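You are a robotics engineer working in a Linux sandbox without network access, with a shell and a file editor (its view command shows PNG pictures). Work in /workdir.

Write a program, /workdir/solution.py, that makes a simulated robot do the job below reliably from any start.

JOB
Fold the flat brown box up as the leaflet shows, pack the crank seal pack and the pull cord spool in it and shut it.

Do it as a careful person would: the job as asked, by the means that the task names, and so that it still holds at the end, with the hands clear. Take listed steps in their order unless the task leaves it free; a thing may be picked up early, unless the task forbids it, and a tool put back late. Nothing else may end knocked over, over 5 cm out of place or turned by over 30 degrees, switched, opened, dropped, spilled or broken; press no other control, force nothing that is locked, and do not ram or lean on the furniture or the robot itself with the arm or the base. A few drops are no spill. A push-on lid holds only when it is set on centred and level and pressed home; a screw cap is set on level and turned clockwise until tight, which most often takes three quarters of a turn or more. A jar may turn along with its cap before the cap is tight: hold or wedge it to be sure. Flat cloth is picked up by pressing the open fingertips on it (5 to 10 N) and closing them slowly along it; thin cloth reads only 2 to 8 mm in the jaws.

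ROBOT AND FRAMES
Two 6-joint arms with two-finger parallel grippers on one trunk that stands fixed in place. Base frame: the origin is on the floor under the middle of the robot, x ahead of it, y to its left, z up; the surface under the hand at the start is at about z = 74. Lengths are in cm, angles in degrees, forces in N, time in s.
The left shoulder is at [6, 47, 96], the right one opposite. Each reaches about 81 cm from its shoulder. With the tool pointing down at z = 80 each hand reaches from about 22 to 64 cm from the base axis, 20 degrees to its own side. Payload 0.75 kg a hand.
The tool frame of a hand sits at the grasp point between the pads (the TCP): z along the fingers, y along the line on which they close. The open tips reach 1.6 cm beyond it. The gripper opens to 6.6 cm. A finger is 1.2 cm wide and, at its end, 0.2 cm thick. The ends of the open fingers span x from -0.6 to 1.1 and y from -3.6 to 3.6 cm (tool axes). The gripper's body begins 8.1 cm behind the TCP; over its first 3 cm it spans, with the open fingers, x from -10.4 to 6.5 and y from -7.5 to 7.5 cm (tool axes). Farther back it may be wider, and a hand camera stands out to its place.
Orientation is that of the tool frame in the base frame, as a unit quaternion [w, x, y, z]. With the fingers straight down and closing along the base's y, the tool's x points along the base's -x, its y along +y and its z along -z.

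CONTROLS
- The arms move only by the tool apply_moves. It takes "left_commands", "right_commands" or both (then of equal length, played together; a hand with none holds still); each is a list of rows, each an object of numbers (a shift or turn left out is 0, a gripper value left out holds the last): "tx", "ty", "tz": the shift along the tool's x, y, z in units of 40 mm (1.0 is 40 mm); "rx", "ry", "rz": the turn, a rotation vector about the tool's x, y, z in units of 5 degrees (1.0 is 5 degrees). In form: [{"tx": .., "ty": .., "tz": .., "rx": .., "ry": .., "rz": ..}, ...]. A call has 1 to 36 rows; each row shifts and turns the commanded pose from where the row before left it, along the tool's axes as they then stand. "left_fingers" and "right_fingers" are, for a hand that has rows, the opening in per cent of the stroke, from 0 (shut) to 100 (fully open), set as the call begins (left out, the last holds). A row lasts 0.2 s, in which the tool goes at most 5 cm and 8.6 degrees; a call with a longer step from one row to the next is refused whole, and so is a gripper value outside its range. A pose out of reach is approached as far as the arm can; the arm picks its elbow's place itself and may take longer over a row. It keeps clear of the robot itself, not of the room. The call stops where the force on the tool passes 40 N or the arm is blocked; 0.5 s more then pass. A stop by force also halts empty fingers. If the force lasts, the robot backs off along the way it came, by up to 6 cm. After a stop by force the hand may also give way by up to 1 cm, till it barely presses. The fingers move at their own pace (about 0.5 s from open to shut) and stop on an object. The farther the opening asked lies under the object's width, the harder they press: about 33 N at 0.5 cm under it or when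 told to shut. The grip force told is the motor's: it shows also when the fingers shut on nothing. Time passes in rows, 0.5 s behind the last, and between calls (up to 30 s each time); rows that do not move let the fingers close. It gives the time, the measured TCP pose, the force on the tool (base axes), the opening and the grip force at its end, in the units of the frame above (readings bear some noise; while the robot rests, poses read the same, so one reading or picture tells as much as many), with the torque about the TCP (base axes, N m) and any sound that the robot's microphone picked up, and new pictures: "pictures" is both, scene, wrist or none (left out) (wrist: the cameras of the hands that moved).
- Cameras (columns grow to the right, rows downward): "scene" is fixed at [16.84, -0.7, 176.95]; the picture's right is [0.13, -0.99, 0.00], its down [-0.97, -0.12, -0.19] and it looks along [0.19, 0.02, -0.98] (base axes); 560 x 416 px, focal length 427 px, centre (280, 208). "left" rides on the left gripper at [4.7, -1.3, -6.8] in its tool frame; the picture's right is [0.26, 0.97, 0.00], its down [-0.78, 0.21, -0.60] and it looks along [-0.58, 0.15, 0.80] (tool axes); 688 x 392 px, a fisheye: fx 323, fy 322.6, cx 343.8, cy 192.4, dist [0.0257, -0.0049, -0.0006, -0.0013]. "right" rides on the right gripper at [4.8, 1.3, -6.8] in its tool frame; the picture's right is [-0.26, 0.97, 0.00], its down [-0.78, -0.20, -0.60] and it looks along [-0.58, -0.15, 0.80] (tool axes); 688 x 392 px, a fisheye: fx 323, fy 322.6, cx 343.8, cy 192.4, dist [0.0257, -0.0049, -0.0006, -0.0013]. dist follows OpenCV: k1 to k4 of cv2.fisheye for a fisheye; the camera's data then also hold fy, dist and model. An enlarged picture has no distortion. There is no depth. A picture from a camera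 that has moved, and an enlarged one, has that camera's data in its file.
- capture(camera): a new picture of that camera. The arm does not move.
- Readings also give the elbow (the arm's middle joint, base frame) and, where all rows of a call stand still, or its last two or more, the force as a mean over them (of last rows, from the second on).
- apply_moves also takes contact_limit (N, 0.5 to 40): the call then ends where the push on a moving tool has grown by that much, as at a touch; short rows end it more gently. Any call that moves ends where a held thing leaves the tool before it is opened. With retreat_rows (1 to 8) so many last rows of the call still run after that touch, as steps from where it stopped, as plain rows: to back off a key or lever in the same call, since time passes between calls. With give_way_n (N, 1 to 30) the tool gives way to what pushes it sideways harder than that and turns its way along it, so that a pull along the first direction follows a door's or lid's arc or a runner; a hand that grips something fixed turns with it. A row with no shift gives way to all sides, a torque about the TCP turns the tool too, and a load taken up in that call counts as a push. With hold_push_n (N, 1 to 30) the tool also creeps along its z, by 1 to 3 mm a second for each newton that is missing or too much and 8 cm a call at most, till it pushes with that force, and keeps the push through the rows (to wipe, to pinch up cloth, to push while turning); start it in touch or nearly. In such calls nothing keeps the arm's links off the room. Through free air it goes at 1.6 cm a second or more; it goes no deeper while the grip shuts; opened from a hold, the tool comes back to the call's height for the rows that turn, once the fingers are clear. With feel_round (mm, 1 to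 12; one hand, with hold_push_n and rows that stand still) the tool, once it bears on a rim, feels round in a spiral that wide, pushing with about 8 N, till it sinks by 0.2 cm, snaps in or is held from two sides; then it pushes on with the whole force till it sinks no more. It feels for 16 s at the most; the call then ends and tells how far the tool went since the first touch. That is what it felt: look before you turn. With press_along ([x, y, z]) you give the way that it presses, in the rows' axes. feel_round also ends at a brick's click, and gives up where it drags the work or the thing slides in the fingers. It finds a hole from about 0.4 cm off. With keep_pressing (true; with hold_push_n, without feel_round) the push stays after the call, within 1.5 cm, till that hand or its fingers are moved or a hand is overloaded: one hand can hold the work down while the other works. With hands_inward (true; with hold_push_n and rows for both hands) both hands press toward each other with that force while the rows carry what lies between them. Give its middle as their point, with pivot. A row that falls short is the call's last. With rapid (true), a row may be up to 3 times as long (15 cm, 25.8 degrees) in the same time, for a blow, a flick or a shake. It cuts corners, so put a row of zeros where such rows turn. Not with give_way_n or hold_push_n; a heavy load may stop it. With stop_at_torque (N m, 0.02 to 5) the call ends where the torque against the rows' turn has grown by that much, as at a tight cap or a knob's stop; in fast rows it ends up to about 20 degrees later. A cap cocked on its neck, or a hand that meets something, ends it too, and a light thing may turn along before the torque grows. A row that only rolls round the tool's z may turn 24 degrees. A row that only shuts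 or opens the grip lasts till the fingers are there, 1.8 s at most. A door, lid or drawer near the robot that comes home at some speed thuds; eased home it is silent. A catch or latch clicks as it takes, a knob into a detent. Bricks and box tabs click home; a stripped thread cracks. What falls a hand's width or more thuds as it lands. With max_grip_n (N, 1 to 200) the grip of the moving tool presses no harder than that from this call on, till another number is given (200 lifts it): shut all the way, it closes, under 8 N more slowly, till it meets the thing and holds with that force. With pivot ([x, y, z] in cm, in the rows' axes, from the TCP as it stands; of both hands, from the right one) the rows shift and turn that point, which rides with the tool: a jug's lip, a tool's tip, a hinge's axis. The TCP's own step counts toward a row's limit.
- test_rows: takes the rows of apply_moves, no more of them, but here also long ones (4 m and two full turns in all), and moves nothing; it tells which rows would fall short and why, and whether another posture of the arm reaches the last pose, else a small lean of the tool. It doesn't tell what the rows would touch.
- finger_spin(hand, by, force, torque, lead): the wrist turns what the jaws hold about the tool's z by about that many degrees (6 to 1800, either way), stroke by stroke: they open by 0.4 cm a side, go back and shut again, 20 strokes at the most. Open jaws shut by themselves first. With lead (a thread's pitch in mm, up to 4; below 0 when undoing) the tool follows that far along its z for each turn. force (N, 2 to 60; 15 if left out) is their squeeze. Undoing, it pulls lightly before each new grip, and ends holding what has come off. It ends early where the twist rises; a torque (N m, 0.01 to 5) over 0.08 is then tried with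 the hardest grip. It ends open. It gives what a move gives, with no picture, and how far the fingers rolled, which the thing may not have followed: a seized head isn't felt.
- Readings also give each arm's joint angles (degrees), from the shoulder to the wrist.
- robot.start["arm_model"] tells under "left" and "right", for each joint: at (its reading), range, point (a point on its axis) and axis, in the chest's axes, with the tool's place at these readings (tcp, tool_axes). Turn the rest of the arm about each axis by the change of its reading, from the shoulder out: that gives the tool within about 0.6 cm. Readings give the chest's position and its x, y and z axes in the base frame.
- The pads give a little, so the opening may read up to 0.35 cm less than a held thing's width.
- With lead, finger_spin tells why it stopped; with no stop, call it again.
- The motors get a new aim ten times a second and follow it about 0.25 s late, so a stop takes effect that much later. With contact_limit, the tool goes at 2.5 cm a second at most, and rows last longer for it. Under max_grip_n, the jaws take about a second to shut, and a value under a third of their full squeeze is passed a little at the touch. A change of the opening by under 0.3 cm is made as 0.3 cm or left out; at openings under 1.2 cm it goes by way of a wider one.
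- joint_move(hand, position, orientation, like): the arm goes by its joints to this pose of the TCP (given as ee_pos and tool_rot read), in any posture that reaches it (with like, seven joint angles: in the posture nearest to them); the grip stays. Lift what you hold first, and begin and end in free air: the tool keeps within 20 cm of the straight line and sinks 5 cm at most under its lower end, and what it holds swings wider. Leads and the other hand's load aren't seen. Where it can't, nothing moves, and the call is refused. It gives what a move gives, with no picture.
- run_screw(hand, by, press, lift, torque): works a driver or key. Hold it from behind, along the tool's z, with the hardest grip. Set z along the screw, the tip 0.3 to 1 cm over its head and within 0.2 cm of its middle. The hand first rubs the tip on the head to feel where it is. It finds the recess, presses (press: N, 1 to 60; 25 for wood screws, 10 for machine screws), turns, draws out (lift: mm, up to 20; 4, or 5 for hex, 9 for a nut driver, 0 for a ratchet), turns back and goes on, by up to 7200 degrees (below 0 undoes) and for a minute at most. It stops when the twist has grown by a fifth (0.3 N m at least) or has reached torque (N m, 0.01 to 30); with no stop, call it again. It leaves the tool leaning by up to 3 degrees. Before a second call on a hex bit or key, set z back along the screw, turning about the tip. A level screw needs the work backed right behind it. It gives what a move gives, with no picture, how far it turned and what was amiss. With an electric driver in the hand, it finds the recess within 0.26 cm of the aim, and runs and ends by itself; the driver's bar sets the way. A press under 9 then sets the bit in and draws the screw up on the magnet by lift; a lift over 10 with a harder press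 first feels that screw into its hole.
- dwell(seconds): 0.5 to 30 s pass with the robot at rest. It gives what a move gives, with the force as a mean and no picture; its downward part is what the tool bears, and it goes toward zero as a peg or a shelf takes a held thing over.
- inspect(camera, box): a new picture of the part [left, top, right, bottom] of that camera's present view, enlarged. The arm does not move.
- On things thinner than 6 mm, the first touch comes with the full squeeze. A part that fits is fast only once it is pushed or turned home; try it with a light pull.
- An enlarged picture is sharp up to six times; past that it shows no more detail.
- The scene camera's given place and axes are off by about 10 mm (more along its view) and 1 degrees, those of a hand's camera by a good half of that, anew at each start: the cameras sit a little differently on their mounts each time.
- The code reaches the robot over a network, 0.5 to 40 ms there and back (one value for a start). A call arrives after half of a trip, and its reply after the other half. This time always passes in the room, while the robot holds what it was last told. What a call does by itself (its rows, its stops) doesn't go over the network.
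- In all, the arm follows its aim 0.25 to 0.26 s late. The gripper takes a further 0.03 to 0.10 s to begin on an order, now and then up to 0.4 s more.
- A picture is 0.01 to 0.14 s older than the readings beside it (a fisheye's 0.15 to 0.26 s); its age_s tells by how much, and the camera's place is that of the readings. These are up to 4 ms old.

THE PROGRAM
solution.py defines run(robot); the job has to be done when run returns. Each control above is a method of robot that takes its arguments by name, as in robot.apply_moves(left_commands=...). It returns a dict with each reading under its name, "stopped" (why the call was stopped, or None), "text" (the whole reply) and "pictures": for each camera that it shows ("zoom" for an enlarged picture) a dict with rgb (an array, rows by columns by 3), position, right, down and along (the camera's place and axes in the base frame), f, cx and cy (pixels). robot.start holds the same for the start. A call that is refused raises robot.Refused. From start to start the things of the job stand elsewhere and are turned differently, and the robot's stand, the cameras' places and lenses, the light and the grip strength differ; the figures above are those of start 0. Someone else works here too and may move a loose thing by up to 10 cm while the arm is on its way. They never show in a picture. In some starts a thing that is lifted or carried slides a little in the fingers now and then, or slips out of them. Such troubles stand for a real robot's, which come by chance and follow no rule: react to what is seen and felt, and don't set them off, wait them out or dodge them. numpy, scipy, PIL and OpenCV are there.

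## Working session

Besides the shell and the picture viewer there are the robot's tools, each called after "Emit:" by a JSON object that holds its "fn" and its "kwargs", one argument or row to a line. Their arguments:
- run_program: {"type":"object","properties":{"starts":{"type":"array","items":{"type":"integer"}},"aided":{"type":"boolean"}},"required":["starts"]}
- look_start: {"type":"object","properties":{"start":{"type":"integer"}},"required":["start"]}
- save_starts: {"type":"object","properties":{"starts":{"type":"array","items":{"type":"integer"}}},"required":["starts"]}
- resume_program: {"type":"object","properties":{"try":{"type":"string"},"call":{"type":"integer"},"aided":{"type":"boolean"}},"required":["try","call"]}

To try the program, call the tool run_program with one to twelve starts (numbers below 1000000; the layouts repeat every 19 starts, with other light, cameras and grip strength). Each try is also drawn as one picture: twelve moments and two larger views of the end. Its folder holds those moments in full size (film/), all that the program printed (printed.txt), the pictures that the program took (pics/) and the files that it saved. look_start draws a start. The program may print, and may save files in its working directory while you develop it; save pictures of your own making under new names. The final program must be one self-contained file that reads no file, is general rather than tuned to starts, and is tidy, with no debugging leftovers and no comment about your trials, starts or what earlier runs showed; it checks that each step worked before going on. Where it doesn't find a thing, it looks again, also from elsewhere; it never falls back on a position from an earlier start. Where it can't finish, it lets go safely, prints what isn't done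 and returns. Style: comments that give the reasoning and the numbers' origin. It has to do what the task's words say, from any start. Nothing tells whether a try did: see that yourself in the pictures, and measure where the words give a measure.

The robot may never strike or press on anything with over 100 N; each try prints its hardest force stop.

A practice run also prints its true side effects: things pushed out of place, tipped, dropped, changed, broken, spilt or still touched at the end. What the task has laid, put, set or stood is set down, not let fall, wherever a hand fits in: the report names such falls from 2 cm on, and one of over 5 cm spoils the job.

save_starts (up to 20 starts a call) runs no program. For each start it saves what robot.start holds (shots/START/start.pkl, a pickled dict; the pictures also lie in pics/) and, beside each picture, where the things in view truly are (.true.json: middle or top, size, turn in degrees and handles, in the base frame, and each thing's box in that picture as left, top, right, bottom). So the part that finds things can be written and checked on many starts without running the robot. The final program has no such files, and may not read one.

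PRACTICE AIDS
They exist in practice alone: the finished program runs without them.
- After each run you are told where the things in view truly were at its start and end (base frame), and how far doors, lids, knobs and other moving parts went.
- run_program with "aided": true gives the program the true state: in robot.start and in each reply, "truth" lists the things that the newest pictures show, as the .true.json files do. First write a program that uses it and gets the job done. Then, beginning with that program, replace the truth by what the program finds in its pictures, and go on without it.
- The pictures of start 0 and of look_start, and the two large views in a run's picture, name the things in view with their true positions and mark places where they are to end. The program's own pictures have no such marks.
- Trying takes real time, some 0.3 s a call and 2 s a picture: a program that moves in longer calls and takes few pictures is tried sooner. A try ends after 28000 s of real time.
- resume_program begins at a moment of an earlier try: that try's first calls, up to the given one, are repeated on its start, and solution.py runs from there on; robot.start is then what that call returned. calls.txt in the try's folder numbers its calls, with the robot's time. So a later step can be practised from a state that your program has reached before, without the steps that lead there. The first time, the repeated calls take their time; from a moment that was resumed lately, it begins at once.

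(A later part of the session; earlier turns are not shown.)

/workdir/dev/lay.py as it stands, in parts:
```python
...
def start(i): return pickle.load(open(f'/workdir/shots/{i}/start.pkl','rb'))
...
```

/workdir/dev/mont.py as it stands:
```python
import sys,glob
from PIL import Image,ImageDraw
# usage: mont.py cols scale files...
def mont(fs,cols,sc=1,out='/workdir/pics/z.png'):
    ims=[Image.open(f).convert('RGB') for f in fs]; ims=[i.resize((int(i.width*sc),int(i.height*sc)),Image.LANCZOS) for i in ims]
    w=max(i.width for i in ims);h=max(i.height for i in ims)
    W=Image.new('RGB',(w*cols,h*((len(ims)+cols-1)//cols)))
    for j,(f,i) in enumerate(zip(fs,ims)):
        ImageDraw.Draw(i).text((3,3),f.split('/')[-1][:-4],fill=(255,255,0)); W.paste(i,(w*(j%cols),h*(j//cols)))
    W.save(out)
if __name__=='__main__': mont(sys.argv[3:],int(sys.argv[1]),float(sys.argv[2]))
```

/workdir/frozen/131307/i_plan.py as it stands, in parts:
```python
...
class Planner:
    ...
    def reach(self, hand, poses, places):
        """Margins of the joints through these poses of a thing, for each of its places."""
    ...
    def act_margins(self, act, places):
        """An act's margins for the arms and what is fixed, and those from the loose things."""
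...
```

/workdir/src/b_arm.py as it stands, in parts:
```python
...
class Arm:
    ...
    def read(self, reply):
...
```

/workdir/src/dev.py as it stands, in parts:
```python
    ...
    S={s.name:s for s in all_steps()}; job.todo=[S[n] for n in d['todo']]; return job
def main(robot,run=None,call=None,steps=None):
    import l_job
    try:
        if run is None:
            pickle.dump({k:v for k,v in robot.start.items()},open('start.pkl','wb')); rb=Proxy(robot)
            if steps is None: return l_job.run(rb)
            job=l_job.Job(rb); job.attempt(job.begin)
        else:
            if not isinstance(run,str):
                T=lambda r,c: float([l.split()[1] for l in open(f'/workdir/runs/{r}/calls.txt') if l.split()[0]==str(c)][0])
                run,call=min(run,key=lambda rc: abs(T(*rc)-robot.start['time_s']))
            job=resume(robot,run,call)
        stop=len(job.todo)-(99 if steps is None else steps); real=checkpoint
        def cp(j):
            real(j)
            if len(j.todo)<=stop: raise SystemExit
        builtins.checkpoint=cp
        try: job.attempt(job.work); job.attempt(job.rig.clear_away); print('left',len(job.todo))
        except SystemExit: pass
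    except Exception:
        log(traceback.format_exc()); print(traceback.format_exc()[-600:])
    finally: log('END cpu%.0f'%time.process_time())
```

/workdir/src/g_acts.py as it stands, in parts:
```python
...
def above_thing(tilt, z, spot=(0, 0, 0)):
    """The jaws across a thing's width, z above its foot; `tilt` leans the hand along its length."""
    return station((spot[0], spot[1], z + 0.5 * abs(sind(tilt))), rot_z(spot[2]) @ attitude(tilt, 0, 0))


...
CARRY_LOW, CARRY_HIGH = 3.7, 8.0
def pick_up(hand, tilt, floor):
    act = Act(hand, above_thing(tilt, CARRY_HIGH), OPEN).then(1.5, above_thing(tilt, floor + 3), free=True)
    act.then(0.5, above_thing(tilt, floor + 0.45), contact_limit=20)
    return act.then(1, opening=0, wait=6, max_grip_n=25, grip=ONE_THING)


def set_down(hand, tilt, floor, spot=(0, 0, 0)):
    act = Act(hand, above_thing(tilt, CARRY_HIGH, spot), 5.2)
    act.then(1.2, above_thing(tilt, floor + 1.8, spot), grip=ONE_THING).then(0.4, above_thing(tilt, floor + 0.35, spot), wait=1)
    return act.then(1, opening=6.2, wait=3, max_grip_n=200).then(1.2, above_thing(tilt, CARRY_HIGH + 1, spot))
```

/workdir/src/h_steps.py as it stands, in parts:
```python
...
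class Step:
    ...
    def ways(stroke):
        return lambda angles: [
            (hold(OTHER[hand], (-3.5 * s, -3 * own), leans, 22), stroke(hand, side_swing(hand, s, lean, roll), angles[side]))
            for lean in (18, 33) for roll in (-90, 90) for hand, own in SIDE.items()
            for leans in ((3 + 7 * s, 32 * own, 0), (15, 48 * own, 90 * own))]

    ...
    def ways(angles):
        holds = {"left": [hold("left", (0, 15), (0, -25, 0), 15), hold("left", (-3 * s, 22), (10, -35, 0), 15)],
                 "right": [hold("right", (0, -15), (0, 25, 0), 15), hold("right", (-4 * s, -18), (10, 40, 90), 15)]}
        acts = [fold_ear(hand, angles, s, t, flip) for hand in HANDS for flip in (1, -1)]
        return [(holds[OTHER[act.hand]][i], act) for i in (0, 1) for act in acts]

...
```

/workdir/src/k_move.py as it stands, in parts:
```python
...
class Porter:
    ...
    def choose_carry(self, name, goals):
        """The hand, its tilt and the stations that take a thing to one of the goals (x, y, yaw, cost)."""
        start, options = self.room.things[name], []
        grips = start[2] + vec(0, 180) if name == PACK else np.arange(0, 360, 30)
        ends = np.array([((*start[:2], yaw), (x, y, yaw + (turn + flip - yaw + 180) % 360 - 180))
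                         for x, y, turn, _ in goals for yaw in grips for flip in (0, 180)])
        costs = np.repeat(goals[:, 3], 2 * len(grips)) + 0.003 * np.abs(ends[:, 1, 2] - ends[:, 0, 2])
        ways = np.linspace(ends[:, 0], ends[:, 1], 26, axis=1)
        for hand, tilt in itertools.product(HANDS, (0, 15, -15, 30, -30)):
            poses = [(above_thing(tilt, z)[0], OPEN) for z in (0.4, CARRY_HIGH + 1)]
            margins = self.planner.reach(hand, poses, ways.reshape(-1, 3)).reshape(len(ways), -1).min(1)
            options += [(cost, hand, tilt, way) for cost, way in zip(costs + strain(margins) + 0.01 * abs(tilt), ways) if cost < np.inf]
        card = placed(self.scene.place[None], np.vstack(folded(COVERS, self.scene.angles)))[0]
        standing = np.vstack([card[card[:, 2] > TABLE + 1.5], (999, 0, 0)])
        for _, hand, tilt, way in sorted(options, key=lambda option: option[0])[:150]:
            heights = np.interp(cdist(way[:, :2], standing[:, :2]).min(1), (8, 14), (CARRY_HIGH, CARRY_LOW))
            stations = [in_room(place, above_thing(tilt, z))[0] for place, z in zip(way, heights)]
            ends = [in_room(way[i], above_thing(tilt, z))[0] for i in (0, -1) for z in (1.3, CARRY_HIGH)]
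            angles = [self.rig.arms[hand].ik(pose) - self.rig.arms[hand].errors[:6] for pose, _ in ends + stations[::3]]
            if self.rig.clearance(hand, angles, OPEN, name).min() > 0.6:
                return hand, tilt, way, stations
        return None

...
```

```bash
cd /workdir && python3 - <<'E'
def sub(f,a,b,n=1):
    s=open('src/'+f).read(); assert s.count(a)>=1,(f,a); open('src/'+f,'w').write(s.replace(a,b) if n==0 else s.replace(a,b,n))
sub('k_move.py',"""            poses = [(above_thing(tilt, z)[0], OPEN) for z in (0.4, CARRY_HIGH + 1)]
            margins = self.planner.reach(hand, poses, ways.reshape(-1, 3)).reshape(len(ways), -1).min(1)
""","""            margins = self.planner.act_margins(pick_up(hand, tilt, 0), ways.reshape(-1, 3))[0].reshape(len(ways), -1).min(1)
""")
sub('g_acts.py',"above_thing(tilt, CARRY_HIGH + 1, spot))","above_thing(tilt, CARRY_HIGH, spot))")
sub('dev.py',"steps=None):\n    import l_job\n","steps=None,fresh=None):\n    import l_job\n    if robot.start['time_s']<.5 and run is not None: run,steps=None,fresh\n")
E
python3 dev/dry.py 2 13 | cut -c1-170 | head -30; sh dev/mk.sh "[('050_start1',376),('050_start3',260),('050_start9',231)],fresh=2"
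```

```text
== 2 [44.1 25.6 21. ] [array([28.1, -4.4, 32. ]), array([52.5, -3.3, 89. ])]
  CARRY crank seal pack right 15 [28.1 -4.4 32. ] [ 59. -21.  60.]
  SLIDE [44.1 25.6 21. ] -> [36.5 14.   7.5] [36.5 14.   7.5] 22 ('left', array([0.09, 1.91, 1.95])) []
  SLIDE [36.5 14.   7.5] -> [39.5 -8.  15. ] [39.5 -8.  15. ] 33 ('left', array([8.76, 2.98, 6.23])) ['pull cord spool']
  CARRY pull cord spool right -30 [ 52.5  -3.3 240. ] [ 24.  -23.5 360. ]
  SLIDE [36.5 14.   7.5] -> [ 39.5  -2.  -22.5] [ 39.5  -2.  -22.5] 29 ('left', array([0.09, 1.91, 1.95])) []
  SLIDE [ 39.5  -2.  -22.5] -> [35.   2.  -7.5] [35.   2.  -7.5] 13 ('left', array([-8.98,  1.59,  6.49])) []
  CARRY crank seal pack right -15 [ 59. -21. 240.] [ 32.67   2.71 262.5 ]
  CARRY pull cord spool right 0 [ 24.  -23.5 180. ] [ 38.89   1.69 172.5 ]
   left 0 calls 254 t 630 pics 128 cpu 59
== 13 [42.2  2.8 15. ] [array([  49.2,  -23.1, -154. ]), array([ 30.8, -18.2, -35. ])]
  SLIDE [42.2  2.8 15. ] -> [35. 16. 15.] [35. 16. 15.] 23 ('left', array([-8.76,  1.59,  6.5 ])) []
  SLIDE [35. 16. 15.] -> [41.  6.  0.] [41.  6.  0.] 20 ('left', array([-8.76,  1.59,  6.5 ])) []
  SLIDE [41.  6.  0.] -> [35.   0.  -7.5] [35.   0.  -7.5] 14 ('left', array([-8.98,  1.59,  6.49])) []
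  CARRY crank seal pack right 0 [ 49.2 -23.1  26. ] [32.67  0.71 82.5 ]
  CARRY pull cord spool right 15 [ 30.8 -18.2   0. ] [38.89 -0.31 -7.5 ]
   left 0 calls 246 t 613 pics 124 cpu 25
```

Emit:
{"fn": "resume_program", "kwargs": {
  "try": "050_start3",
  "call": 260,
  "aided": true
}}

```text
start 3: the program ran to its end; ended at 956 s after 317 calls; force stops 1, the hardest at 47 N; side effects: none; picture: runs/051_start3/film.png
truly, at the start (base frame, cm): flat brown box middle [30.8, 4.0, 74.1], turned 22.0 degrees; crank seal pack middle [26.7, -27.8, 74.9], turned 113.0 degrees; flat brown box inside top [30.7, 4.2, 74.3], turned 22.0 degrees; pull cord spool middle [47.9, -21.7, 75.0], turned 159.0 degrees; flat brown box right side middle [41.5, 8.4, 74.1], turned to -0.0 degrees (shut 90.0, open 0.0); flat brown box back wall middle [26.8, 13.8, 74.1], turned to -0.0 degrees (shut 90.0, open 0.0); flat brown box right back ear middle [37.6, 17.9, 74.1], turned to 0.0 degrees (shut 90.0, open 0.0); flat brown box front wall middle [34.8, -5.7, 74.1], turned to -0.0 degrees (shut 90.0, open 0.0); flat brown box right front ear middle [45.4, -1.0, 74.1], turned to -0.0 degrees (shut 90.0, open 0.0); flat brown box inner wall middle [37.3, -11.7, 74.1], turned to -0.0 degrees (shut 90.0, open 0.0); flat brown box wall top middle [36.1, -8.7, 74.1], turned to -0.0 degrees (shut 90.0, open 0.0); flat brown box left side middle [20.1, -0.4, 74.1], turned to -0.0 degrees (shut 90.0, open 0.0); flat brown box left back ear middle [16.2, 9.1, 74.1], turned to 0.0 degrees (shut 90.0, open 0.0); flat brown box lid middle [23.0, 23.1, 74.1], turned to -0.0 degrees (shut 90.0, open 0.0); flat brown box left front ear middle [24.0, -9.8, 74.1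], turned to -0.0 degrees (shut 90.0, open 0.0); flat brown box right lid wing middle [32.4, 27.4, 74.1], turned to 0.0 degrees (shut 90.0, open 0.0)
truly, at the end (base frame, cm): flat brown box middle [34.9, 0.6, 74.1], turned -10.0 degrees; crank seal pack middle [26.9, -27.1, 74.9], turned 119.0 degrees; flat brown box inside top [35.0, 0.7, 74.3], turned -10.0 degrees; pull cord spool middle [47.9, -21.7, 75.0], turned 159.0 degrees; flat brown box lid flap middle [39.0, 24.7, 87.6], turned to 57.7 degrees (shut 90.0, open 0.0); flat brown box left lid wing middle [29.8, 19.3, 83.3], turned to 90.3 degrees (shut 90.0, open 0.0); flat brown box lid middle [38.0, 18.8, 81.2], turned to -0.2 degrees (shut 90.0, open 0.0); flat brown box right lid wing middle [46.0, 16.5, 83.3], turned to 88.7 degrees (shut 90.0, open 0.0); flat brown box wall top middle [33.7, -6.7, 80.0], turned to 80.2 degrees (shut 90.0, open 0.0); flat brown box left back ear middle [30.5, 8.8, 77.1], turned to 88.6 degrees (shut 90.0, open 0.0); flat brown box front wall middle [33.6, -7.0, 77.1], turned to 89.6 degrees (shut 90.0, open 0.0); flat brown box back wall middle [36.6, 10.5, 75.8], turned to 33.3 degrees (shut 90.0, open 0.0); flat brown box inner wall middle [33.8, -6.3, 77.2], turned to 99.0 degrees (shut 90.0, open 0.0); flat brown box right back ear middle [41.9, 7.0, 77.1], turned to 86.8 degrees (shut 90.0, open 0.0)
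truly, parts that move: flat brown box right side turns from 90 (shut) to 0 (open) degrees: -0 at the start, -0 to 154.3 on the way, 88.7 at the end; flat brown box back wall turns from 90 (shut) to 0 (open) degrees: -0 at the start, -3.4 to 88.8 on the way, 33.3 at the end; flat brown box right back ear turns from 90 (shut) to 0 (open) degrees: 0 at the start, -55.6 to 152 on the way, 86.8 at the end; flat brown box front wall turns from 90 (shut) to 0 (open) degrees: -0 at the start, -1.3 to 90 on the way, 89.6 at the end; flat brown box right front ear turns from 90 (shut) to 0 (open) degrees: -0 at the start, -55.6 to 155 on the way, 89.6 at the end; flat brown box inner wall turns from 90 (shut) to 0 (open) degrees: -0 at the start, -0 to 111.2 on the way, 99 at the end; flat brown box wall top turns from 90 (shut) to 0 (open) degrees: -0 at the start, -0.6 to 97.4 on the way, 80.2 at the end; flat brown box left side turns from 90 (shut) to 0 (open) degrees: -0 at the start, -0 to 154.3 on the way, 89.8 at the end
Trouble: the left hand was stopped (stopped in row 3 (left hand): the held thing left the tool; the commanded pose is now the measured one)
Trouble: the crank seal pack does not stay where it is seen
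Trouble: the crank seal pack does not stay where it is seen
Trouble: the right hand was stopped (stopped in row 6 (right hand): the force on the tool changed by as much as was asked; the commanded pose now lies on the row's line, as far along as the tool got)
Trouble: the right hand was stopped (stopped in row 5 (right hand): the force on the tool passed its limit at 47 N (the readings are from after the stop); the commanded pose is now the measured one)
Trouble: failed to pack the crank seal pack
left 3
```

```bash
cd /workdir; ls runs | tail -3; grep -vE '^(#|SEEN)' runs/051*/log.txt | cut -c1-200
```

```text
050_start3
050_start9
051_start3

STEP lift the front wall's edge call 260 t478 cpu1 {'side+': 86, 'be+': 87, 'fe+': 88, 'side-': 87, 'be-': 89, 'fe-': 87}
PLAN 0.33 [34.96  1.93 -7.01] () [0.]
WAY 0 right 0.0
RESULT lift the front wall's edge True 1.8

STEP stand the front wall up call 280 t512 cpu10 {'side+': 86, 'be+': 87, 'fe+': 88, 'top': 14, 'side-': 87, 'be-': 89, 'fe-': 87}
PLAN 0.33 [34.85  2.03 -6.81] () [0.]
WAY 0 right 0.0
RESULT stand the front wall up True 46.2

STEP roll the front wall over the ears call 292 t531 cpu11 {'side+': 86, 'be+': 87, 'front': 46, 'fe+': 89, 'inner': 1, 'top': 16, 'side-': 87, 'be-': 89, 'fe-': 89}
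PLAN 0.33 [34.85  2.06 -6.78] () [0.]
WAY 0 right 0.0
RESULT roll the front wall over the ears True 2

STEP lift the lid's edge call 314 t561 cpu12 {'side+': 89, 'be+': 87, 'front': 90, 'fe+': 90, 'inner': 99, 'top': 80, 'side-': 90, 'be-': 89, 'fe-': 90}
PLAN 0.33 [34.51  1.84 -6.92] () [0.   0.16  inf  inf]
WAY 0 left 0.0
RESULT lift the lid's edge True 1.9

STEP stand the back wall up call 335 t591 cpu14 {'side+': 89, 'be+': 87, 'front': 90, 'fe+': 90, 'inner': 99, 'top': 80, 'side-': 90, 'be-': 89, 'fe-': 90, 'flap': 21}
PLAN 0.33 [34.56  2.05 -7.23] () [0.   0.14  inf  inf]
WAY 0 left 0.0
RESULT stand the back wall up True 36.5

STEP turn up the far wing call 347 t614 cpu16 {'side+': 89, 'back': 37, 'be+': 87, 'front': 90, 'fe+': 90, 'inner': 99, 'top': 80, 'side-': 90, 'be-': 89, 'fe-': 90, 'flap': 23}
PLAN 0.29 [34.55  2.01 -7.19] () [ inf  inf  inf  inf 0.08 0.1  0.12 0.14]
WAY 4 left 0.08341063020118918
RESULT turn up the far wing True 67.1

STEP fold in the far wing call 367 t646 cpu17 {'side+': 89, 'back': 32, 'be+': 87, 'front': 90, 'fe+': 90, 'inner': 99, 'top': 80, 'side-': 90, 'be-': 89, 'fe-': 90, 'wing+': 67, 'flap': 23}
PLAN 0.2 [34.51  1.74 -6.84] () [0.   0.02 0.04 0.06 0.08 0.1  0.12 0.14]
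WAY 0 left 0.0
TROUBLE the left hand was stopped (stopped in row 3 (left hand): the held thing left the tool; the commanded pose is now the measured one)
RESULT fold in the far wing None 89.6

STEP turn up the near wing call 386 t674 cpu21 {'side+': 89, 'back': 36, 'be+': 87, 'front': 90, 'fe+': 90, 'inner': 99, 'top': 80, 'side-': 90, 'be-': 89, 'fe-': 90, 'wing+': 89, 'flap': 18}
PLAN 1.12 [35.   0.  -7.5] () [inf inf inf inf inf inf inf inf]
SLIDE [34.54  2.89  0.24] -> [35.   0.  -7.5] [35.   0.  -7.5] 7 ('left', array([-9.09,  1.59,  6.48])) []
PLAN 0.08 [35.12  0.31 -5.51] () [0.03 0.05 0.07 0.09 0.77 0.79 0.81 0.83]
WAY 0 left 0.03356710547459316
RESULT turn up the near wing True 67.2

STEP fold in the near wing call 419 t726 cpu25 {'side+': 89, 'back': 34, 'be+': 87, 'front': 90, 'fe+': 90, 'inner': 99, 'top': 80, 'side-': 90, 'be-': 89, 'lid': -1, 'fe-': 90, 'wing+': 89, 'flap': 1
PLAN 0.05 [35.17  0.45 -6.04] () [0.   0.02 0.04 0.06 0.08 0.1  0.12 0.14]
WAY 0 left 0.0
RESULT fold in the near wing True 90.0

STEP fold in the lid's flap call 441 t765 cpu30 {'side+': 89, 'back': 34, 'be+': 87, 'front': 90, 'fe+': 90, 'inner': 99, 'top': 80, 'side-': 90, 'be-': 89, 'lid': -1, 'fe-': 90, 'wing+': 89, 'flap': 
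PLAN 0.04 [35.41  0.28 -9.54] () [0.   0.02 0.04 0.07 0.08 0.1  0.12 0.15  inf  inf  inf  inf]
WAY 0 left 0.0
RESULT fold in the lid's flap True 58.5

STEP crank seal pack call 460 t794 cpu32 {'side+': 89, 'back': 33, 'be+': 87, 'front': 90, 'fe+': 90, 'inner': 99, 'top': 80, 'side-': 90, 'be-': 89, 'fe-': 90, 'wing+': 89, 'flap': 58, 'wing-': 90}
PLAN 0.06 [35.25  0.26 -9.54] () [0.01 0.34 0.04  inf  inf 0.11]
CARRY crank seal pack right 15 [ 27.03 -28.12 113.09] [32.95  1.05 80.46]
SPOT #468  pack S+R (array([ 27.03, -28.17, 113.09]), 0.27) [ 26.7 -27.8 113. ]
CARRY crank seal pack right 15 [ 27.03 -27.97 113.59] [32.95  1.05 80.46]
SPOT #475  pack S+R (array([ 27.08, -28.12, 113.09]), 0.27) [ 26.7 -27.8 113. ]
CARRY crank seal pack right 15 [ 27.03 -27.97 112.59] [32.95  1.05 80.46]
SPOT #482  pack S+R (array([ 27.03, -28.17, 112.09]), 0.28) [ 26.7 -27.8 113. ]
CARRY crank seal pack right 15 [ 27.03 -27.97 112.59] [32.95  1.05 80.46]
SPOT #489  pack S+R (array([ 27.03, -28.22, 112.59]), 0.29) [ 26.7 -27.8 113. ]
CARRY crank seal pack right 15 [ 27.03 -27.97 112.59] [32.95  1.05 80.46]
SPOT #496  pack S+R (array([ 27.03, -28.17, 112.59]), 0.3) [ 26.7 -27.8 113. ]
TROUBLE the crank seal pack does not stay where it is seen
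PACKED crank seal pack [ -3.43 -29.2    0.  ] 0.5318657713308377
PLAN 0.06 [35.29  0.34 -9.56] () [0.02 0.34 0.04  inf  inf 0.12]
CARRY crank seal pack right 15 [ 27.03 -27.97 112.59] [32.99  1.13 80.44]
SPOT #505  pack S+R (array([ 27.03, -28.17, 112.59]), 0.3) [ 26.7 -27.8 113. ]
CARRY crank seal pack right 15 [ 27.03 -27.97 112.59] [32.99  1.13 80.44]
SPOT #512  pack S+R (array([ 27.03, -28.17, 112.59]), 0.3) [ 26.7 -27.8 113. ]
CARRY crank seal pack right 15 [ 27.03 -27.97 112.59] [32.99  1.13 80.44]
SPOT #519  pack S+R (array([ 27.08, -28.12, 113.09]), 0.29) [ 26.7 -27.8 113. ]
CARRY crank seal pack right 15 [ 27.03 -27.97 112.59] [32.99  1.13 80.44]
SPOT #526  pack S+R (array([ 27.08, -28.12, 113.09]), 0.31) [ 26.7 -27.8 113. ]
CARRY crank seal pack right 15 [ 27.03 -27.97 112.59] [32.99  1.13 80.44]
SPOT #533  pack S+R (array([ 27.03, -28.17, 113.09]), 0.31) [ 26.7 -27.8 113. ]
TROUBLE the crank seal pack does not stay where it is seen
PACKED crank seal pack [ -3.44 -29.29   0.  ] 0.5321634391858472
PLAN 0.06 [35.31  0.36 -9.55] () [0.02 0.34 0.04  inf  inf 0.12]
CARRY crank seal pack right 15 [ 27.03 -27.97 112.59] [33.01  1.16 80.45]
SPOT #542  pack S+R (array([ 27.07, -28.12, 113.06]), 0.31) [ 26.7 -27.8 113. ]
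CARRY crank seal pack right 15 [ 27.03 -27.97 112.59] [33.01  1.16 80.45]
SPOT #549  pack S+R (array([ 27.11, -28.12, 113.23]), 0.31) [ 26.7 -27.8 113. ]
CARRY crank seal pack right 0 [ 27.09 -28.14 111.91] [33.01  1.16 80.45]
SPOT #556  pack S+R (array([ 27.04, -28.24, 111.91]), 0.52) [ 26.7 -27.8 113. ]
TROUBLE the right hand was stopped (stopped in row 6 (right hand): the force on the tool changed by as much as was asked; the commanded pose now lies on the row's line, as far along as the tool got)
PACKED crank seal pack [ -3.41 -29.58   0.  ] 0.5218695598614176
PLAN 0.06 [35.31  0.38 -9.59] () [0.02 0.35 0.04  inf  inf 0.12]
CARRY crank seal pack right 15 [ 27.04 -28.24 111.91] [33.01  1.18 80.41]
SPOT #569  pack S+R (array([ 27.14, -28.05, 116.34]), 0.61) [ 26.8 -27.8 117. ]
TROUBLE the right hand was stopped (stopped in row 5 (right hand): the force on the tool passed its limit at 47 N (the readings are from after the stop); the commanded pose is now the measured one)
PACKED crank seal pack [ -3.32 -29.4    0.  ] 0.5868097011405793
TROUBLE failed to pack the crank seal pack
END cpu39
```

```bash
cd /workdir && L=runs/051_start3/log.txt; awk '/STEP fold in the far wing/,/STEP turn up the near/' $L | cut -c1-230; awk '/STEP fold in the near wing/,/STEP fold in the lid/' $L | cut -c1-230;  awk '/^#553/,/END/' $L | cut -c1-200
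```

```text
STEP fold in the far wing call 367 t646 cpu17 {'side+': 89, 'back': 32, 'be+': 87, 'front': 90, 'fe+': 90, 'inner': 99, 'top': 80, 'side-': 90, 'be-': 89, 'fe-': 90, 'wing+': 67, 'flap': 23}
PLAN 0.2 [34.51  1.74 -6.84] () [0.   0.02 0.04 0.06 0.08 0.1  0.12 0.14]
WAY 0 left 0.0
#368 t651 n18 L[ 9.39 25.06 10.54] e[-0.24 -0.12 -0.26] F[3 0 1] o6.6
SEEN #371 S+L s0 fit308 mis0.042 [34.54  1.51 -6.64] d[ 0.64 -0.29  0.36] fe+ 86.5~1.2(89.6) side- 87.0~0.5(90.1) fe- 86.1~0.9(89.6) be- 85.8~2.6(89.0) cpu18
SEEN #371 S+L s1 fit314 mis0.065 [34.57  1.32 -6.72] d[ 0.67 -0.48  0.28] fe+ 86.5~1.2(89.6) side- 87.0~0.5(90.1) fe- 86.1~0.9(89.6) be- 85.8~2.6(89.0) cpu19
SEEN #371 S+L s2 fit329 mis0.003 [34.36  1.29 -6.53] d[ 0.46 -0.51  0.47] front 94.1~2.0(89.6) top 79.3~15.2(80.2) inner 96.5~15.2(99.0) back 32.6~1.6(32.4) lid -1.3~1.9(-0.7) flap 22.9~2.0(23.2) side+ 89.4~0.6(88.7) fe+ 79.2~4.7(
#372 t657 n8 L[ 7.27 20.38  9.11] e[-0.03  0.03  0.01] F[ 9  0 -4] o6.6 back=34 wing+=75
#373 t658 n2 L[ 6.56 20.01  9.72] e[-0.04 -0.1   0.02] F[ 8 -1 -4] o6.6 back=36 wing+=87
#374 t660 n3 L[ 5.94 20.02  9.69] e[ 0.05 -0.02  0.03] F[ 9 -1 -4] o5.0 back=35 wing+=110
#375 t661 n3 L[ 5.37 20.15  9.49] e[0.24 0.1  0.24] F[ 9  0 -4] o3.8 back=33 wing+=124
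#376 t662 n3 L[ 4.93 20.36  9.14] e[0.31 0.15 0.25] F[10  0 -4] o2.5 wing+=145
#377 t663 n19 L[ 4.65 20.63  8.69] e[0.34 0.33 0.35] F[-2 -1  0] o1.1 back=36 lid=-4 wing+=165 flap=17 box[33.8  1.8 -6. ] stopped in row 3 (left hand): the held thing left the tool; the commanded pose is now the measured one
TROUBLE the left hand was stopped (stopped in row 3 (left hand): the held thing left the tool; the commanded pose is now the measured one)
#378 t664 n1 L[ 4.99 20.96  9.04] e[-0.07  0.06 -0.07] F[ 1  0 -1] o1.2 back=34 lid=-2 wing+=163 flap=18
#379 t666 n2 L[ 4.99 20.96  9.04] e[-0.06  0.06 -0.07] F[ 2  1 -1] o2.9 back=31 wing+=139
#380 t667 n4 L[ 5.91 24.36 10.94] e[-0.28 -0.09 -0.16] F[-1  0 -5] o2.9 back=34 lid=-1 wing+=112 box[34.3  3.5 -1. ]
#381 t669 n6 L[ 6.37 26.06 16.89] e[-0.2  -0.03 -0.19] F[-2 -1 -4] o2.9 back=36 lid=0 wing+=89 box[34.3  3.8  0. ]
#382 t670 n3 L[ 6.37 26.06 19.89] e[-0.2  -0.   -0.09] F[-1 -1 -3] o2.9
#383 t673 n14 R[-0.01  1.1   8.88] e[0.54 1.33 5.61] F[ 0  0 -4] o6.6
SEEN #386 S+L s0 fit339 mis0.002 [34.54  2.89  0.24] d[ 0.24 -0.81  0.24] front 93.6~1.2(89.6) top 53.2~5.3(80.2) inner 103.4~14.7(99.0) back 35.6~1.4(36.4) flap 20.7~1.6(17.9) fe+ 79.7~3.1(89.6) be+ 81.1~13.9(86.9) wing+ 89.6~0.7
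RESULT fold in the far wing None 89.6

STEP turn up the near wing call 386 t674 cpu21 {'side+': 89, 'back': 36, 'be+': 87, 'front': 90, 'fe+': 90, 'inner': 99, 'top': 80, 'side-': 90, 'be-': 89, 'fe-': 90, 'wing+': 89, 'flap': 18}
STEP fold in the near wing call 419 t726 cpu25 {'side+': 89, 'back': 34, 'be+': 87, 'front': 90, 'fe+': 90, 'inner': 99, 'top': 80, 'side-': 90, 'be-': 89, 'lid': -1, 'fe-': 90, 'wing+': 89, 'flap': 18, 'wing-': 67}
PLAN 0.05 [35.17  0.45 -6.04] () [0.   0.02 0.04 0.06 0.08 0.1  0.12 0.14]
WAY 0 left 0.0
#420 t731 n19 L[-9.39 25.15 10.34] e[-0.14  0.06 -0.06] F[-3  1  4] o6.6
SEEN #423 S+L s0 fit309 mis0.000 [35.26  0.42 -6.08] d[ 0.36 -0.28 -0.08] front 92.5~0.7(89.6) top 52.4~4.4(80.2) inner 109.7~13.9(99.0) flap 20.5~0.8(17.6) fe+ 81.5~1.2(89.6) side- 87.0~0.4(89.8) fe- 85.8~0.9(89.6) be- 81.0~4.8(8
#424 t735 n7 L[-7.27 20.07  9.54] e[-0.16  0.    0.04] F[-3  1 -4] o6.6 back=36 wing-=76
#425 t736 n2 L[-6.56 19.69 10.13] e[-0.19 -0.01 -0.13] F[-3  1 -5] o6.6 back=38 wing-=86
#426 t737 n3 L[-5.94 19.7  10.11] e[-0.26 -0.09 -0.12] F[-3  1 -5] o5.0 wing-=111
#427 t738 n3 L[-5.37 19.83  9.91] e[-0.23 -0.1  -0.03] F[-5  1 -4] o3.8 back=36 flap=19 wing-=125
#428 t739 n3 L[-4.93 20.05  9.57] e[-0.21 -0.06 -0.05] F[-6  2 -4] o2.4 back=34 lid=0 flap=25 wing-=142
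#429 t743 n19 L[-4.65 20.34  9.12] e[ 0.01 -0.01  0.11] F[-2  1  0] o1.3 back=36 lid=-1 flap=20 wing-=159 box[ 35.1   0.6 -10. ]
#430 t745 n4 L[-5.91 19.71 10.1 ] e[ 0.04  0.11 -0.09] F[ 3 -2  3] o6.6 back=34 wing-=91
#431 t746 n7 L[-9.3  25.86 11.08] e[ 0.28 -0.11  0.18] F[ 5  0 -5] o6.6
SEEN #434 S+L s0 fit343 mis0.000 [35.5   0.03 -9.57] d[ 0.4  -0.57  0.43] front 92.9~0.8(89.6) top 57.3~3.8(80.2) inner 123.8~11.4(99.0) back 34.3~0.5(34.4) fe+ 81.5~1.3(89.6) fe- 85.8~1.0(89.6) be- 80.7~4.8(88.6) wing- 95.5~10.9(
#435 t751 n14 R[-0.94  1.59  8.87] e[-0.31  1.36  3.6 ] F[ 0  0 -4] o6.6
#436 t756 n20 L[-11.87  33.64  32.65] e[ 0.   -0.03 -0.16] F[ 0  1 -3] o6.6
#437 t759 n12 R[  1.16 -37.08  32.46] e[-0.22 -0.67  0.47] F[3 2 3] o6.6
#438 t764 n10 L[-3.02 20.01 23.43] e[ 0.3   0.45 -0.12] F[-8  3 -3] o6.6
SEEN #441 S+L s0 fit547 mis0.010 [35.41  0.28 -9.54] d[ 0.31 -0.32  0.46] front 92.1~0.5(89.6) top 54.9~3.4(80.2) inner 122.8~11.4(99.0) fe+ 81.9~1.0(89.6) fe- 85.7~0.8(89.6) be- 80.0~4.6(88.6) wing- 90.0~0.4(90.3) cpu30
RESULT fold in the near wing True 90.0

STEP fold in the lid's flap call 441 t765 cpu30 {'side+': 89, 'back': 34, 'be+': 87, 'front': 90, 'fe+': 90, 'inner': 99, 'top': 80, 'side-': 90, 'be-': 89, 'lid': -1, 'fe-': 90, 'wing+': 89, 'flap': 20, 'wing-': 90}
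#553 t930 n14 R[ -3.38 -29.47   8.  ] e[0.22 1.44 0.07] F[0 0 3] o6.6
SPOT #556  pack S+R (array([ 27.04, -28.24, 111.91]), 0.52) [ 26.7 -27.8 113. ]
#557 t932 n4 R[ -3.41 -29.58   3.  ] e[-0.02  1.77 -0.03] F[0 1 2] o6.6
#558 t934 n6 R[ -3.41 -29.58   0.45] e[-0.06  1.77  1.28] F[0 0 7] o6.6 stopped in row 6 (right hand): the force on the tool changed by as much as was asked; the commanded pose now lies on the row's l
TROUBLE the right hand was stopped (stopped in row 6 (right hand): the force on the tool changed by as much as was asked; the commanded pose now lies on the row's line, as far along as the tool got)
#559 t934 n1 R[ -3.47 -27.81   1.73] e[-0.88 -1.17 -1.47] F[-2 -4  1] o6.6
#560 t935 n2 R[ -3.47 -27.81   1.73] e[-0.87 -1.18 -1.55] F[-3 -5  4] o6.6
#561 t937 n4 R[ -3.53 -27.84   5.73] e[-0.78 -0.96 -1.79] F[ 0 -1 -4] o6.6
#562 t938 n6 R[ -3.56 -27.86  12.72] e[-0.34 -0.75 -1.79] F[ 0  0 -4] o6.6
#563 t940 n3 R[ -3.56 -27.86  15.72] e[-0.2  -0.71 -1.64] F[-1 -1 -4] o6.6
PACKED crank seal pack [ -3.41 -29.58   0.  ] 0.5218695598614176
SEEN #565 S s0 fit328 mis0.000 [35.31  0.38 -9.59] d[ 0.41 -0.22  0.41] front 92.2~0.6(89.6) top 54.9~3.5(80.2) inner 122.8~11.4(99.0) fe+ 82.6~0.8(89.6) be+ 84.2~1.3(86.8) fe- 85.6~0.6(89.6) be- 78.3
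PLAN 0.06 [35.31  0.38 -9.59] () [0.02 0.35 0.04  inf  inf 0.12]
CARRY crank seal pack right 15 [ 27.04 -28.24 111.91] [33.01  1.18 80.41]
#566 t942 n3 R[ -3.39 -29.6    8.13] e[-1.43 -0.8  -1.96] F[0 1 3] o6.6
SPOT #569  pack S+R (array([ 27.14, -28.05, 116.34]), 0.61) [ 26.8 -27.8 117. ]
#570 t945 n4 R[ -3.32 -29.4    3.13] e[-1.41 -0.47 -1.08] F[-1 -6 23] o6.5
#571 t946 n6 R[ -3.32 -29.4    0.58] e[-0.99  0.24  1.4 ] F[-1 -1  8] o6.5 stopped in row 5 (right hand): the force on the tool passed its limit at 47 N (the readings are from after the stop); the com
TROUBLE the right hand was stopped (stopped in row 5 (right hand): the force on the tool passed its limit at 47 N (the readings are from after the stop); the commanded pose is now the measured one)
#572 t947 n1 R[ -4.31 -29.16   1.98] e[0.05 0.03 0.01] F[ -1 -14  33] o6.5
#573 t948 n2 R[ -4.31 -29.16   1.98] e[0.01 0.11 0.02] F[ -1 -13  31] o6.5
#574 t949 n4 R[ -3.53 -29.83   5.84] e[-1.01 -0.32 -1.38] F[ 0  1 -4] o6.6
#575 t951 n6 R[ -3.14 -30.16  12.77] e[-0.65 -0.35 -1.37] F[-1  0 -3] o6.6
#576 t952 n3 R[ -3.14 -30.16  15.77] e[-0.41 -0.45 -1.33] F[ 1  0 -3] o6.6
PACKED crank seal pack [ -3.32 -29.4    0.  ] 0.5868097011405793
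TROUBLE failed to pack the crank seal pack
#577 t956 n17 R[  1.42 -37.41  32.46] e[ 0.4   0.24 -0.83] F[ 0  0 -3] o6.6
END cpu39
```

```bash
cd /workdir && ls runs/051_start3/pics | grep png | tail -32 | tr '\n' ' '
```

```text
530_scene.png 533_scene.png 534_right.png 537_scene.png 539_scene.png 542_scene.png 543_right.png 546_scene.png 549_scene.png 550_right.png 553_scene.png 556_scene.png 557_right.png 560_scene.png 563_scene.png 564_right.png 567_scene.png 570_scene.png 571_right.png 574_scene.png 576_scene.png 579_scene.png 580_right.png 583_scene.png 586_scene.png 587_right.png 590_scene.png 593_scene.png 594_right.png 603_scene.png 606_scene.png 607_right.png 
```

```bash
cd /workdir && P=runs/051_start3/pics; python3 dev/mont.py 2 1.1 $P/586_scene.png $P/587_right.png $P/594_right.png $P/607_right.png; awk '/^#546/,/^#553/' runs/051_start3/log.txt | cut -c1-160; grep -E '^#(46[0-9]|47[0-9]) ' runs/051_start3/log.txt | cut -c1-160
```

```text
#546 t920 n17 R[ -3.47 -29.32   8.13] e[-0.62  1.25 -0.08] F[1 0 2] o6.6
SPOT #549  pack S+R (array([ 27.11, -28.12, 113.23]), 0.31) [ 26.7 -27.8 113. ]
#550 t925 n17 R[  1.39 -37.39  32.46] e[ 0.19 -1.53 -0.05] F[ 0  1 -3] o6.6
CARRY crank seal pack right 0 [ 27.09 -28.14 111.91] [33.01  1.16 80.45]
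#553 t930 n14 R[ -3.38 -29.47   8.  ] e[0.22 1.44 0.07] F[0 0 3] o6.6
#461 t798 n13 R[-0.85 -0.59  8.83] e[-0.6   1.34  2.18] F[ 1  1 -4] o6.6
#464 t801 n5 L[-11.53  33.44  32.64] e[ 0.16 -0.04  0.03] F[ 0 -1 -5] o6.6
#465 t804 n11 R[ -3.4  -29.35   8.13] e[-0.38  1.59  0.27] F[1 0 3] o6.6
#469 t809 n17 R[  1.43 -37.28  32.46] e[-0.09 -1.15 -0.2 ] F[ 0  1 -3] o6.6
#472 t814 n17 R[ -3.43 -29.2    8.13] e[-0.28  1.72  0.24] F[1 0 3] o6.6
#476 t820 n17 R[  1.43 -37.28  32.46] e[-0.13 -1.1  -0.06] F[ 0  1 -2] o6.6
#479 t824 n17 R[ -3.43 -29.2    8.13] e[-0.36  1.64  0.18] F[ 1 -1  3] o6.6
```

View /workdir/pics/z.png

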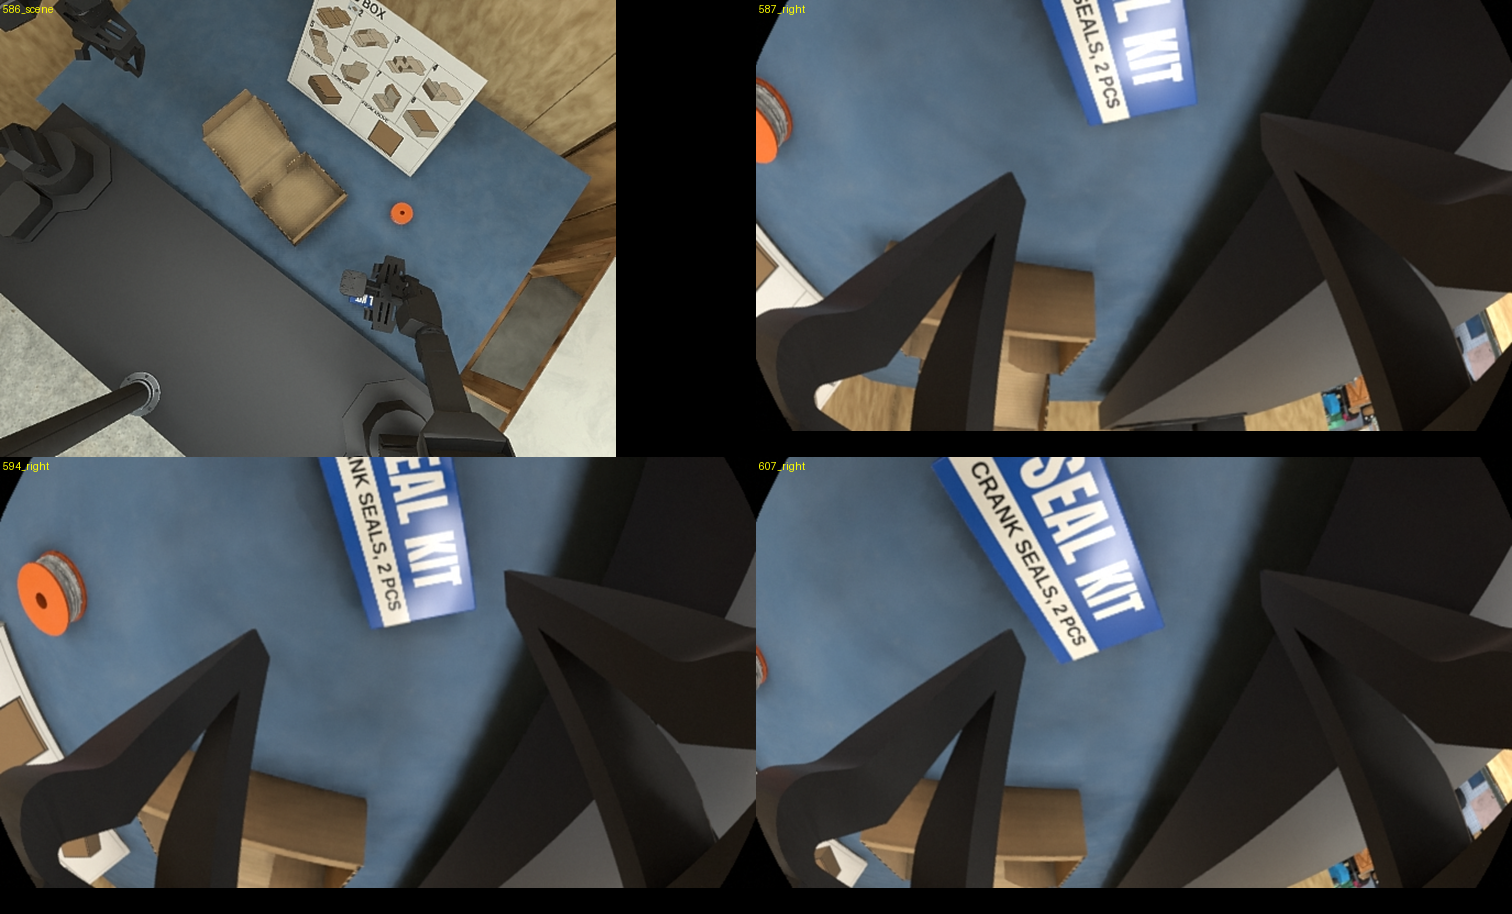

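```bash
cd /workdir && grep -E '^#' runs/050_start1/log.txt | awk '{n=substr($1,2)+0} n>=266 && n<=362' | grep -E 'R\[|stopped' | cut -c1-140; echo; grep -E '^#' runs/051_start3/log.txt | grep -E 'R\[' | awk '{n=substr($1,2)+0} n>=330 && n<=462' | cut -c1-120
```

```text
#267 t491 n5 R[ -0. -15.   9.] e[ 0.03 -0.11  0.16] F[ 7  6 -3] o0.0
#274 t506 n4 R[  0.  -15.    1.5] e[ 0.09 -0.09  0.18] F[2 0 2] o0.0
#275 t508 n9 R[  0.  -15.    0.3] e[-0.05 -0.19 -0.06] F[ 6  5 15] o0.0
#294 t539 n4 L[-8.71 11.2   3.9 ] e[-0.01 -0.04  1.48] F[-2  1  8] o5.4 side-=82 be-=-33 stopped in row 4 (left hand): the force on the tool
#300 t548 n11 R[  0.03 -15.19   8.81] e[0.85 0.52 2.66] F[-1  0 -4] o0.0
#304 t553 n14 R[  4. -18.   9.] e[0.86 0.54 2.68] F[ 6  4 -3] o0.0
#308 t556 n4 R[  4.  -18.    1.5] e[1.19 0.61 2.28] F[-3 -3  3] o0.0
#309 t558 n9 R[  4.  -18.    0.3] e[ 0.17 -0.14  0.27] F[3 1 4] o0.0
#314 t562 n4 L[-8.71 11.2   3.9 ] e[ 0.18 -0.12  1.46] F[-1  1  4] o5.4 side-=81 stopped in row 4 (left hand): the force on the tool passed 
#320 t571 n11 R[  4.21 -18.15   9.22] e[1.12 0.42 3.1 ] F[ 0  1 -3] o0.0
#324 t577 n14 R[ -0. -15.   9.] e[1.28 0.55 3.06] F[-5 -5  0] o0.0
#328 t580 n4 R[ -0.  -15.    1.5] e[1.27 0.93 2.65] F[-1 -2  2] o0.0
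#329 t582 n9 R[ -0.  -15.    0.3] e[ 0.37 -0.1   0.28] F[0 0 2] o0.0
#335 t587 n3 L[-8.71 11.2   3.9 ] e[ 0.26 -0.36  1.45] F[0 0 5] o0.0 front=-6 top=1 inner=2 back=2 be-=-12 box[41.   4.8 -5. ] stopped in ro
#341 t596 n11 R[  0.51 -15.36   8.87] e[1.32 0.32 2.76] F[-1 -1 -4] o0.0
#357 t617 n14 R[  4. -18.   9.] e[1.15 0.49 3.07] F[ 6  3 -2] o0.0
#361 t620 n4 R[  4.  -18.    1.5] e[1.34 0.98 2.99] F[-5 -2  2] o0.0
#362 t623 n9 R[  4.  -18.    0.3] e[0.23 0.04 0.48] F[1 0 2] o0.0

#348 t618 n12 R[-0.23 -1.44  8.65] e[-0.04 -0.15 -0.05] F[-1 -1 -4] o0.0 back=36 box[34.1  2.  -7. ]
#349 t621 n13 R[-0.  1.  9.] e[-0.13 -0.09 -0.18] F[-4 -7  1] o6.6
#353 t624 n4 R[-0.   1.   1.5] e[-0.11 -0.15 -0.15] F[0 2 2] o6.6
#354 t627 n12 R[-0.   1.   0.3] e[ 0.13 -0.2   0.04] F[ 6 13 29] o6.6
#383 t673 n14 R[-0.01  1.1   8.88] e[0.54 1.33 5.61] F[ 0  0 -4] o6.6
#387 t678 n13 R[ -4.22 -39.61  32.46] e[-0.79 -1.05  1.04] F[3 2 2] o6.6
#401 t699 n12 R[-0.  1.  9.] e[-0.23  1.53  4.67] F[-4 -6  0] o6.6
#405 t702 n4 R[-0.   1.   1.5] e[-0.14  2.11  3.65] F[-4 -6  1] o6.6
#406 t705 n12 R[-0.   1.   0.3] e[-0.84  0.33  0.08] F[-1 -1  9] o6.6
#435 t751 n14 R[-0.94  1.59  8.87] e[-0.31  1.36  3.6 ] F[ 0  0 -4] o6.6
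#437 t759 n12 R[  1.16 -37.08  32.46] e[-0.22 -0.67  0.47] F[3 2 3] o6.6
#442 t768 n12 R[-0.  -1.5  9. ] e[-0.76  1.43  2.87] F[-2 -5  0] o6.6
#446 t771 n4 R[-0.  -1.5  1.5] e[-0.81  1.79  2.27] F[-2 -2  1] o6.6
#447 t774 n11 R[-0.  -1.5  0.3] e[-0.99  0.89  0.08] F[ 2  5 14] o6.6
#461 t798 n13 R[-0.85 -0.59  8.83] e[-0.6   1.34  2.18] F[ 1  1 -4] o6.6
```

```bash
cd /workdir && P=runs/051_start3/ov; python3 dev/mont.py 2 1.3 $P/0371_0scene.jpg $P/0371_0left.jpg $P/0371_2scene.jpg $P/0371_2left.jpg; awk '/STEP roll/,/STEP fold in the far wing/' runs/051_start3/log.txt | grep -E 'SEEN|STEP' | cut -c1-250
```

```text
STEP roll the front wall over the ears call 292 t531 cpu11 {'side+': 86, 'be+': 87, 'front': 46, 'fe+': 89, 'inner': 1, 'top': 16, 'side-': 87, 'be-': 89, 'fe-': 89}
SEEN #296 S+R s0 fit320 mis0.000 [34.81  2.04 -6.75] d[ 0.31 -0.26  0.25] top 6.6~1.2(15.5) inner 10.9~1.2(1.4) cpu11
SEEN #314 S+R s0 fit281 mis0.001 [34.51  1.84 -6.92] d[ 0.11 -0.46  0.08] front 92.3~0.4(89.6) inner 96.0~2.0(99.0) side- 86.7~0.7(90.1) cpu12
STEP lift the lid's edge call 314 t561 cpu12 {'side+': 89, 'be+': 87, 'front': 90, 'fe+': 90, 'inner': 99, 'top': 80, 'side-': 90, 'be-': 89, 'fe-': 90}
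SEEN #320 S+R s0 fit358 mis0.001 [34.53  1.98 -6.89] d[ 0.23 -0.52  0.11] inner 96.0~2.0(99.0) side- 86.6~0.5(90.1) cpu13
SEEN #326 S+L s0 fit352 mis0.001 [34.54  2.24 -6.92] d[ 0.24 -0.26  0.08] inner 96.0~2.0(99.0) side- 86.5~0.5(90.1) cpu14
SEEN #335 S+L s0 fit349 mis0.001 [34.56  2.05 -7.23] d[ 0.26 -0.25 -0.23] front 92.1~0.7(89.6) inner 96.0~2.1(99.0) flap 21.9~0.9(21.2) side- 86.3~0.6(90.1) cpu14
STEP stand the back wall up call 335 t591 cpu14 {'side+': 89, 'be+': 87, 'front': 90, 'fe+': 90, 'inner': 99, 'top': 80, 'side-': 90, 'be-': 89, 'fe-': 90, 'flap': 21}
SEEN #339 S+L s0 fit378 mis0.001 [34.56  2.13 -7.28] d[ 0.26 -0.17 -0.28] front 92.1~0.6(89.6) inner 96.2~2.1(99.0) side- 86.2~0.5(90.1) cpu15
SEEN #347 S+L s0 fit364 mis0.008 [34.55  2.01 -7.19] d[ 0.35 -0.19 -0.19] front 92.2~0.7(89.6) inner 96.3~2.2(99.0) back 36.5~0.6(36.6) lid 0.5~0.6(0.1) flap 22.2~1.2(23.4) side- 86.5~0.6(90.1) be- 86.2~2.5(89.1) cpu16
STEP turn up the far wing call 347 t614 cpu16 {'side+': 89, 'back': 37, 'be+': 87, 'front': 90, 'fe+': 90, 'inner': 99, 'top': 80, 'side-': 90, 'be-': 89, 'fe-': 90, 'flap': 23}
SEEN #352 S+R s0 fit300 mis0.001 [34.57  1.77 -6.99] d[ 0.47 -0.23  0.01] front 92.2~0.7(89.6) inner 96.3~2.2(99.0) side- 87.1~0.5(90.1) fe- 86.8~0.9(89.6) be- 86.0~2.5(89.0) cpu16
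SEEN #358 S+L s0 fit350 mis0.025 [34.49  1.89 -7.08] d[ 0.39 -0.01 -0.08] inner 96.4~2.2(99.0) fe+ 86.8~1.0(89.6) side- 87.1~0.4(90.1) fe- 86.6~0.9(89.6) be- 85.9~2.5(89.0) cpu17
SEEN #367 S+L s0 fit313 mis0.001 [34.51  1.74 -6.84] d[ 0.51 -0.06  0.16] back 33.4~0.6(32.4) fe+ 86.7~1.2(89.6) wing+ 67.1~0.7(66.6) side- 87.0~0.6(90.1) fe- 86.3~1.0(89.6) be- 85.8~2.6(89.0) cpu17
STEP fold in the far wing call 367 t646 cpu17 {'side+': 89, 'back': 32, 'be+': 87, 'front': 90, 'fe+': 90, 'inner': 99, 'top': 80, 'side-': 90, 'be-': 89, 'fe-': 90, 'wing+': 67, 'flap': 23}
```

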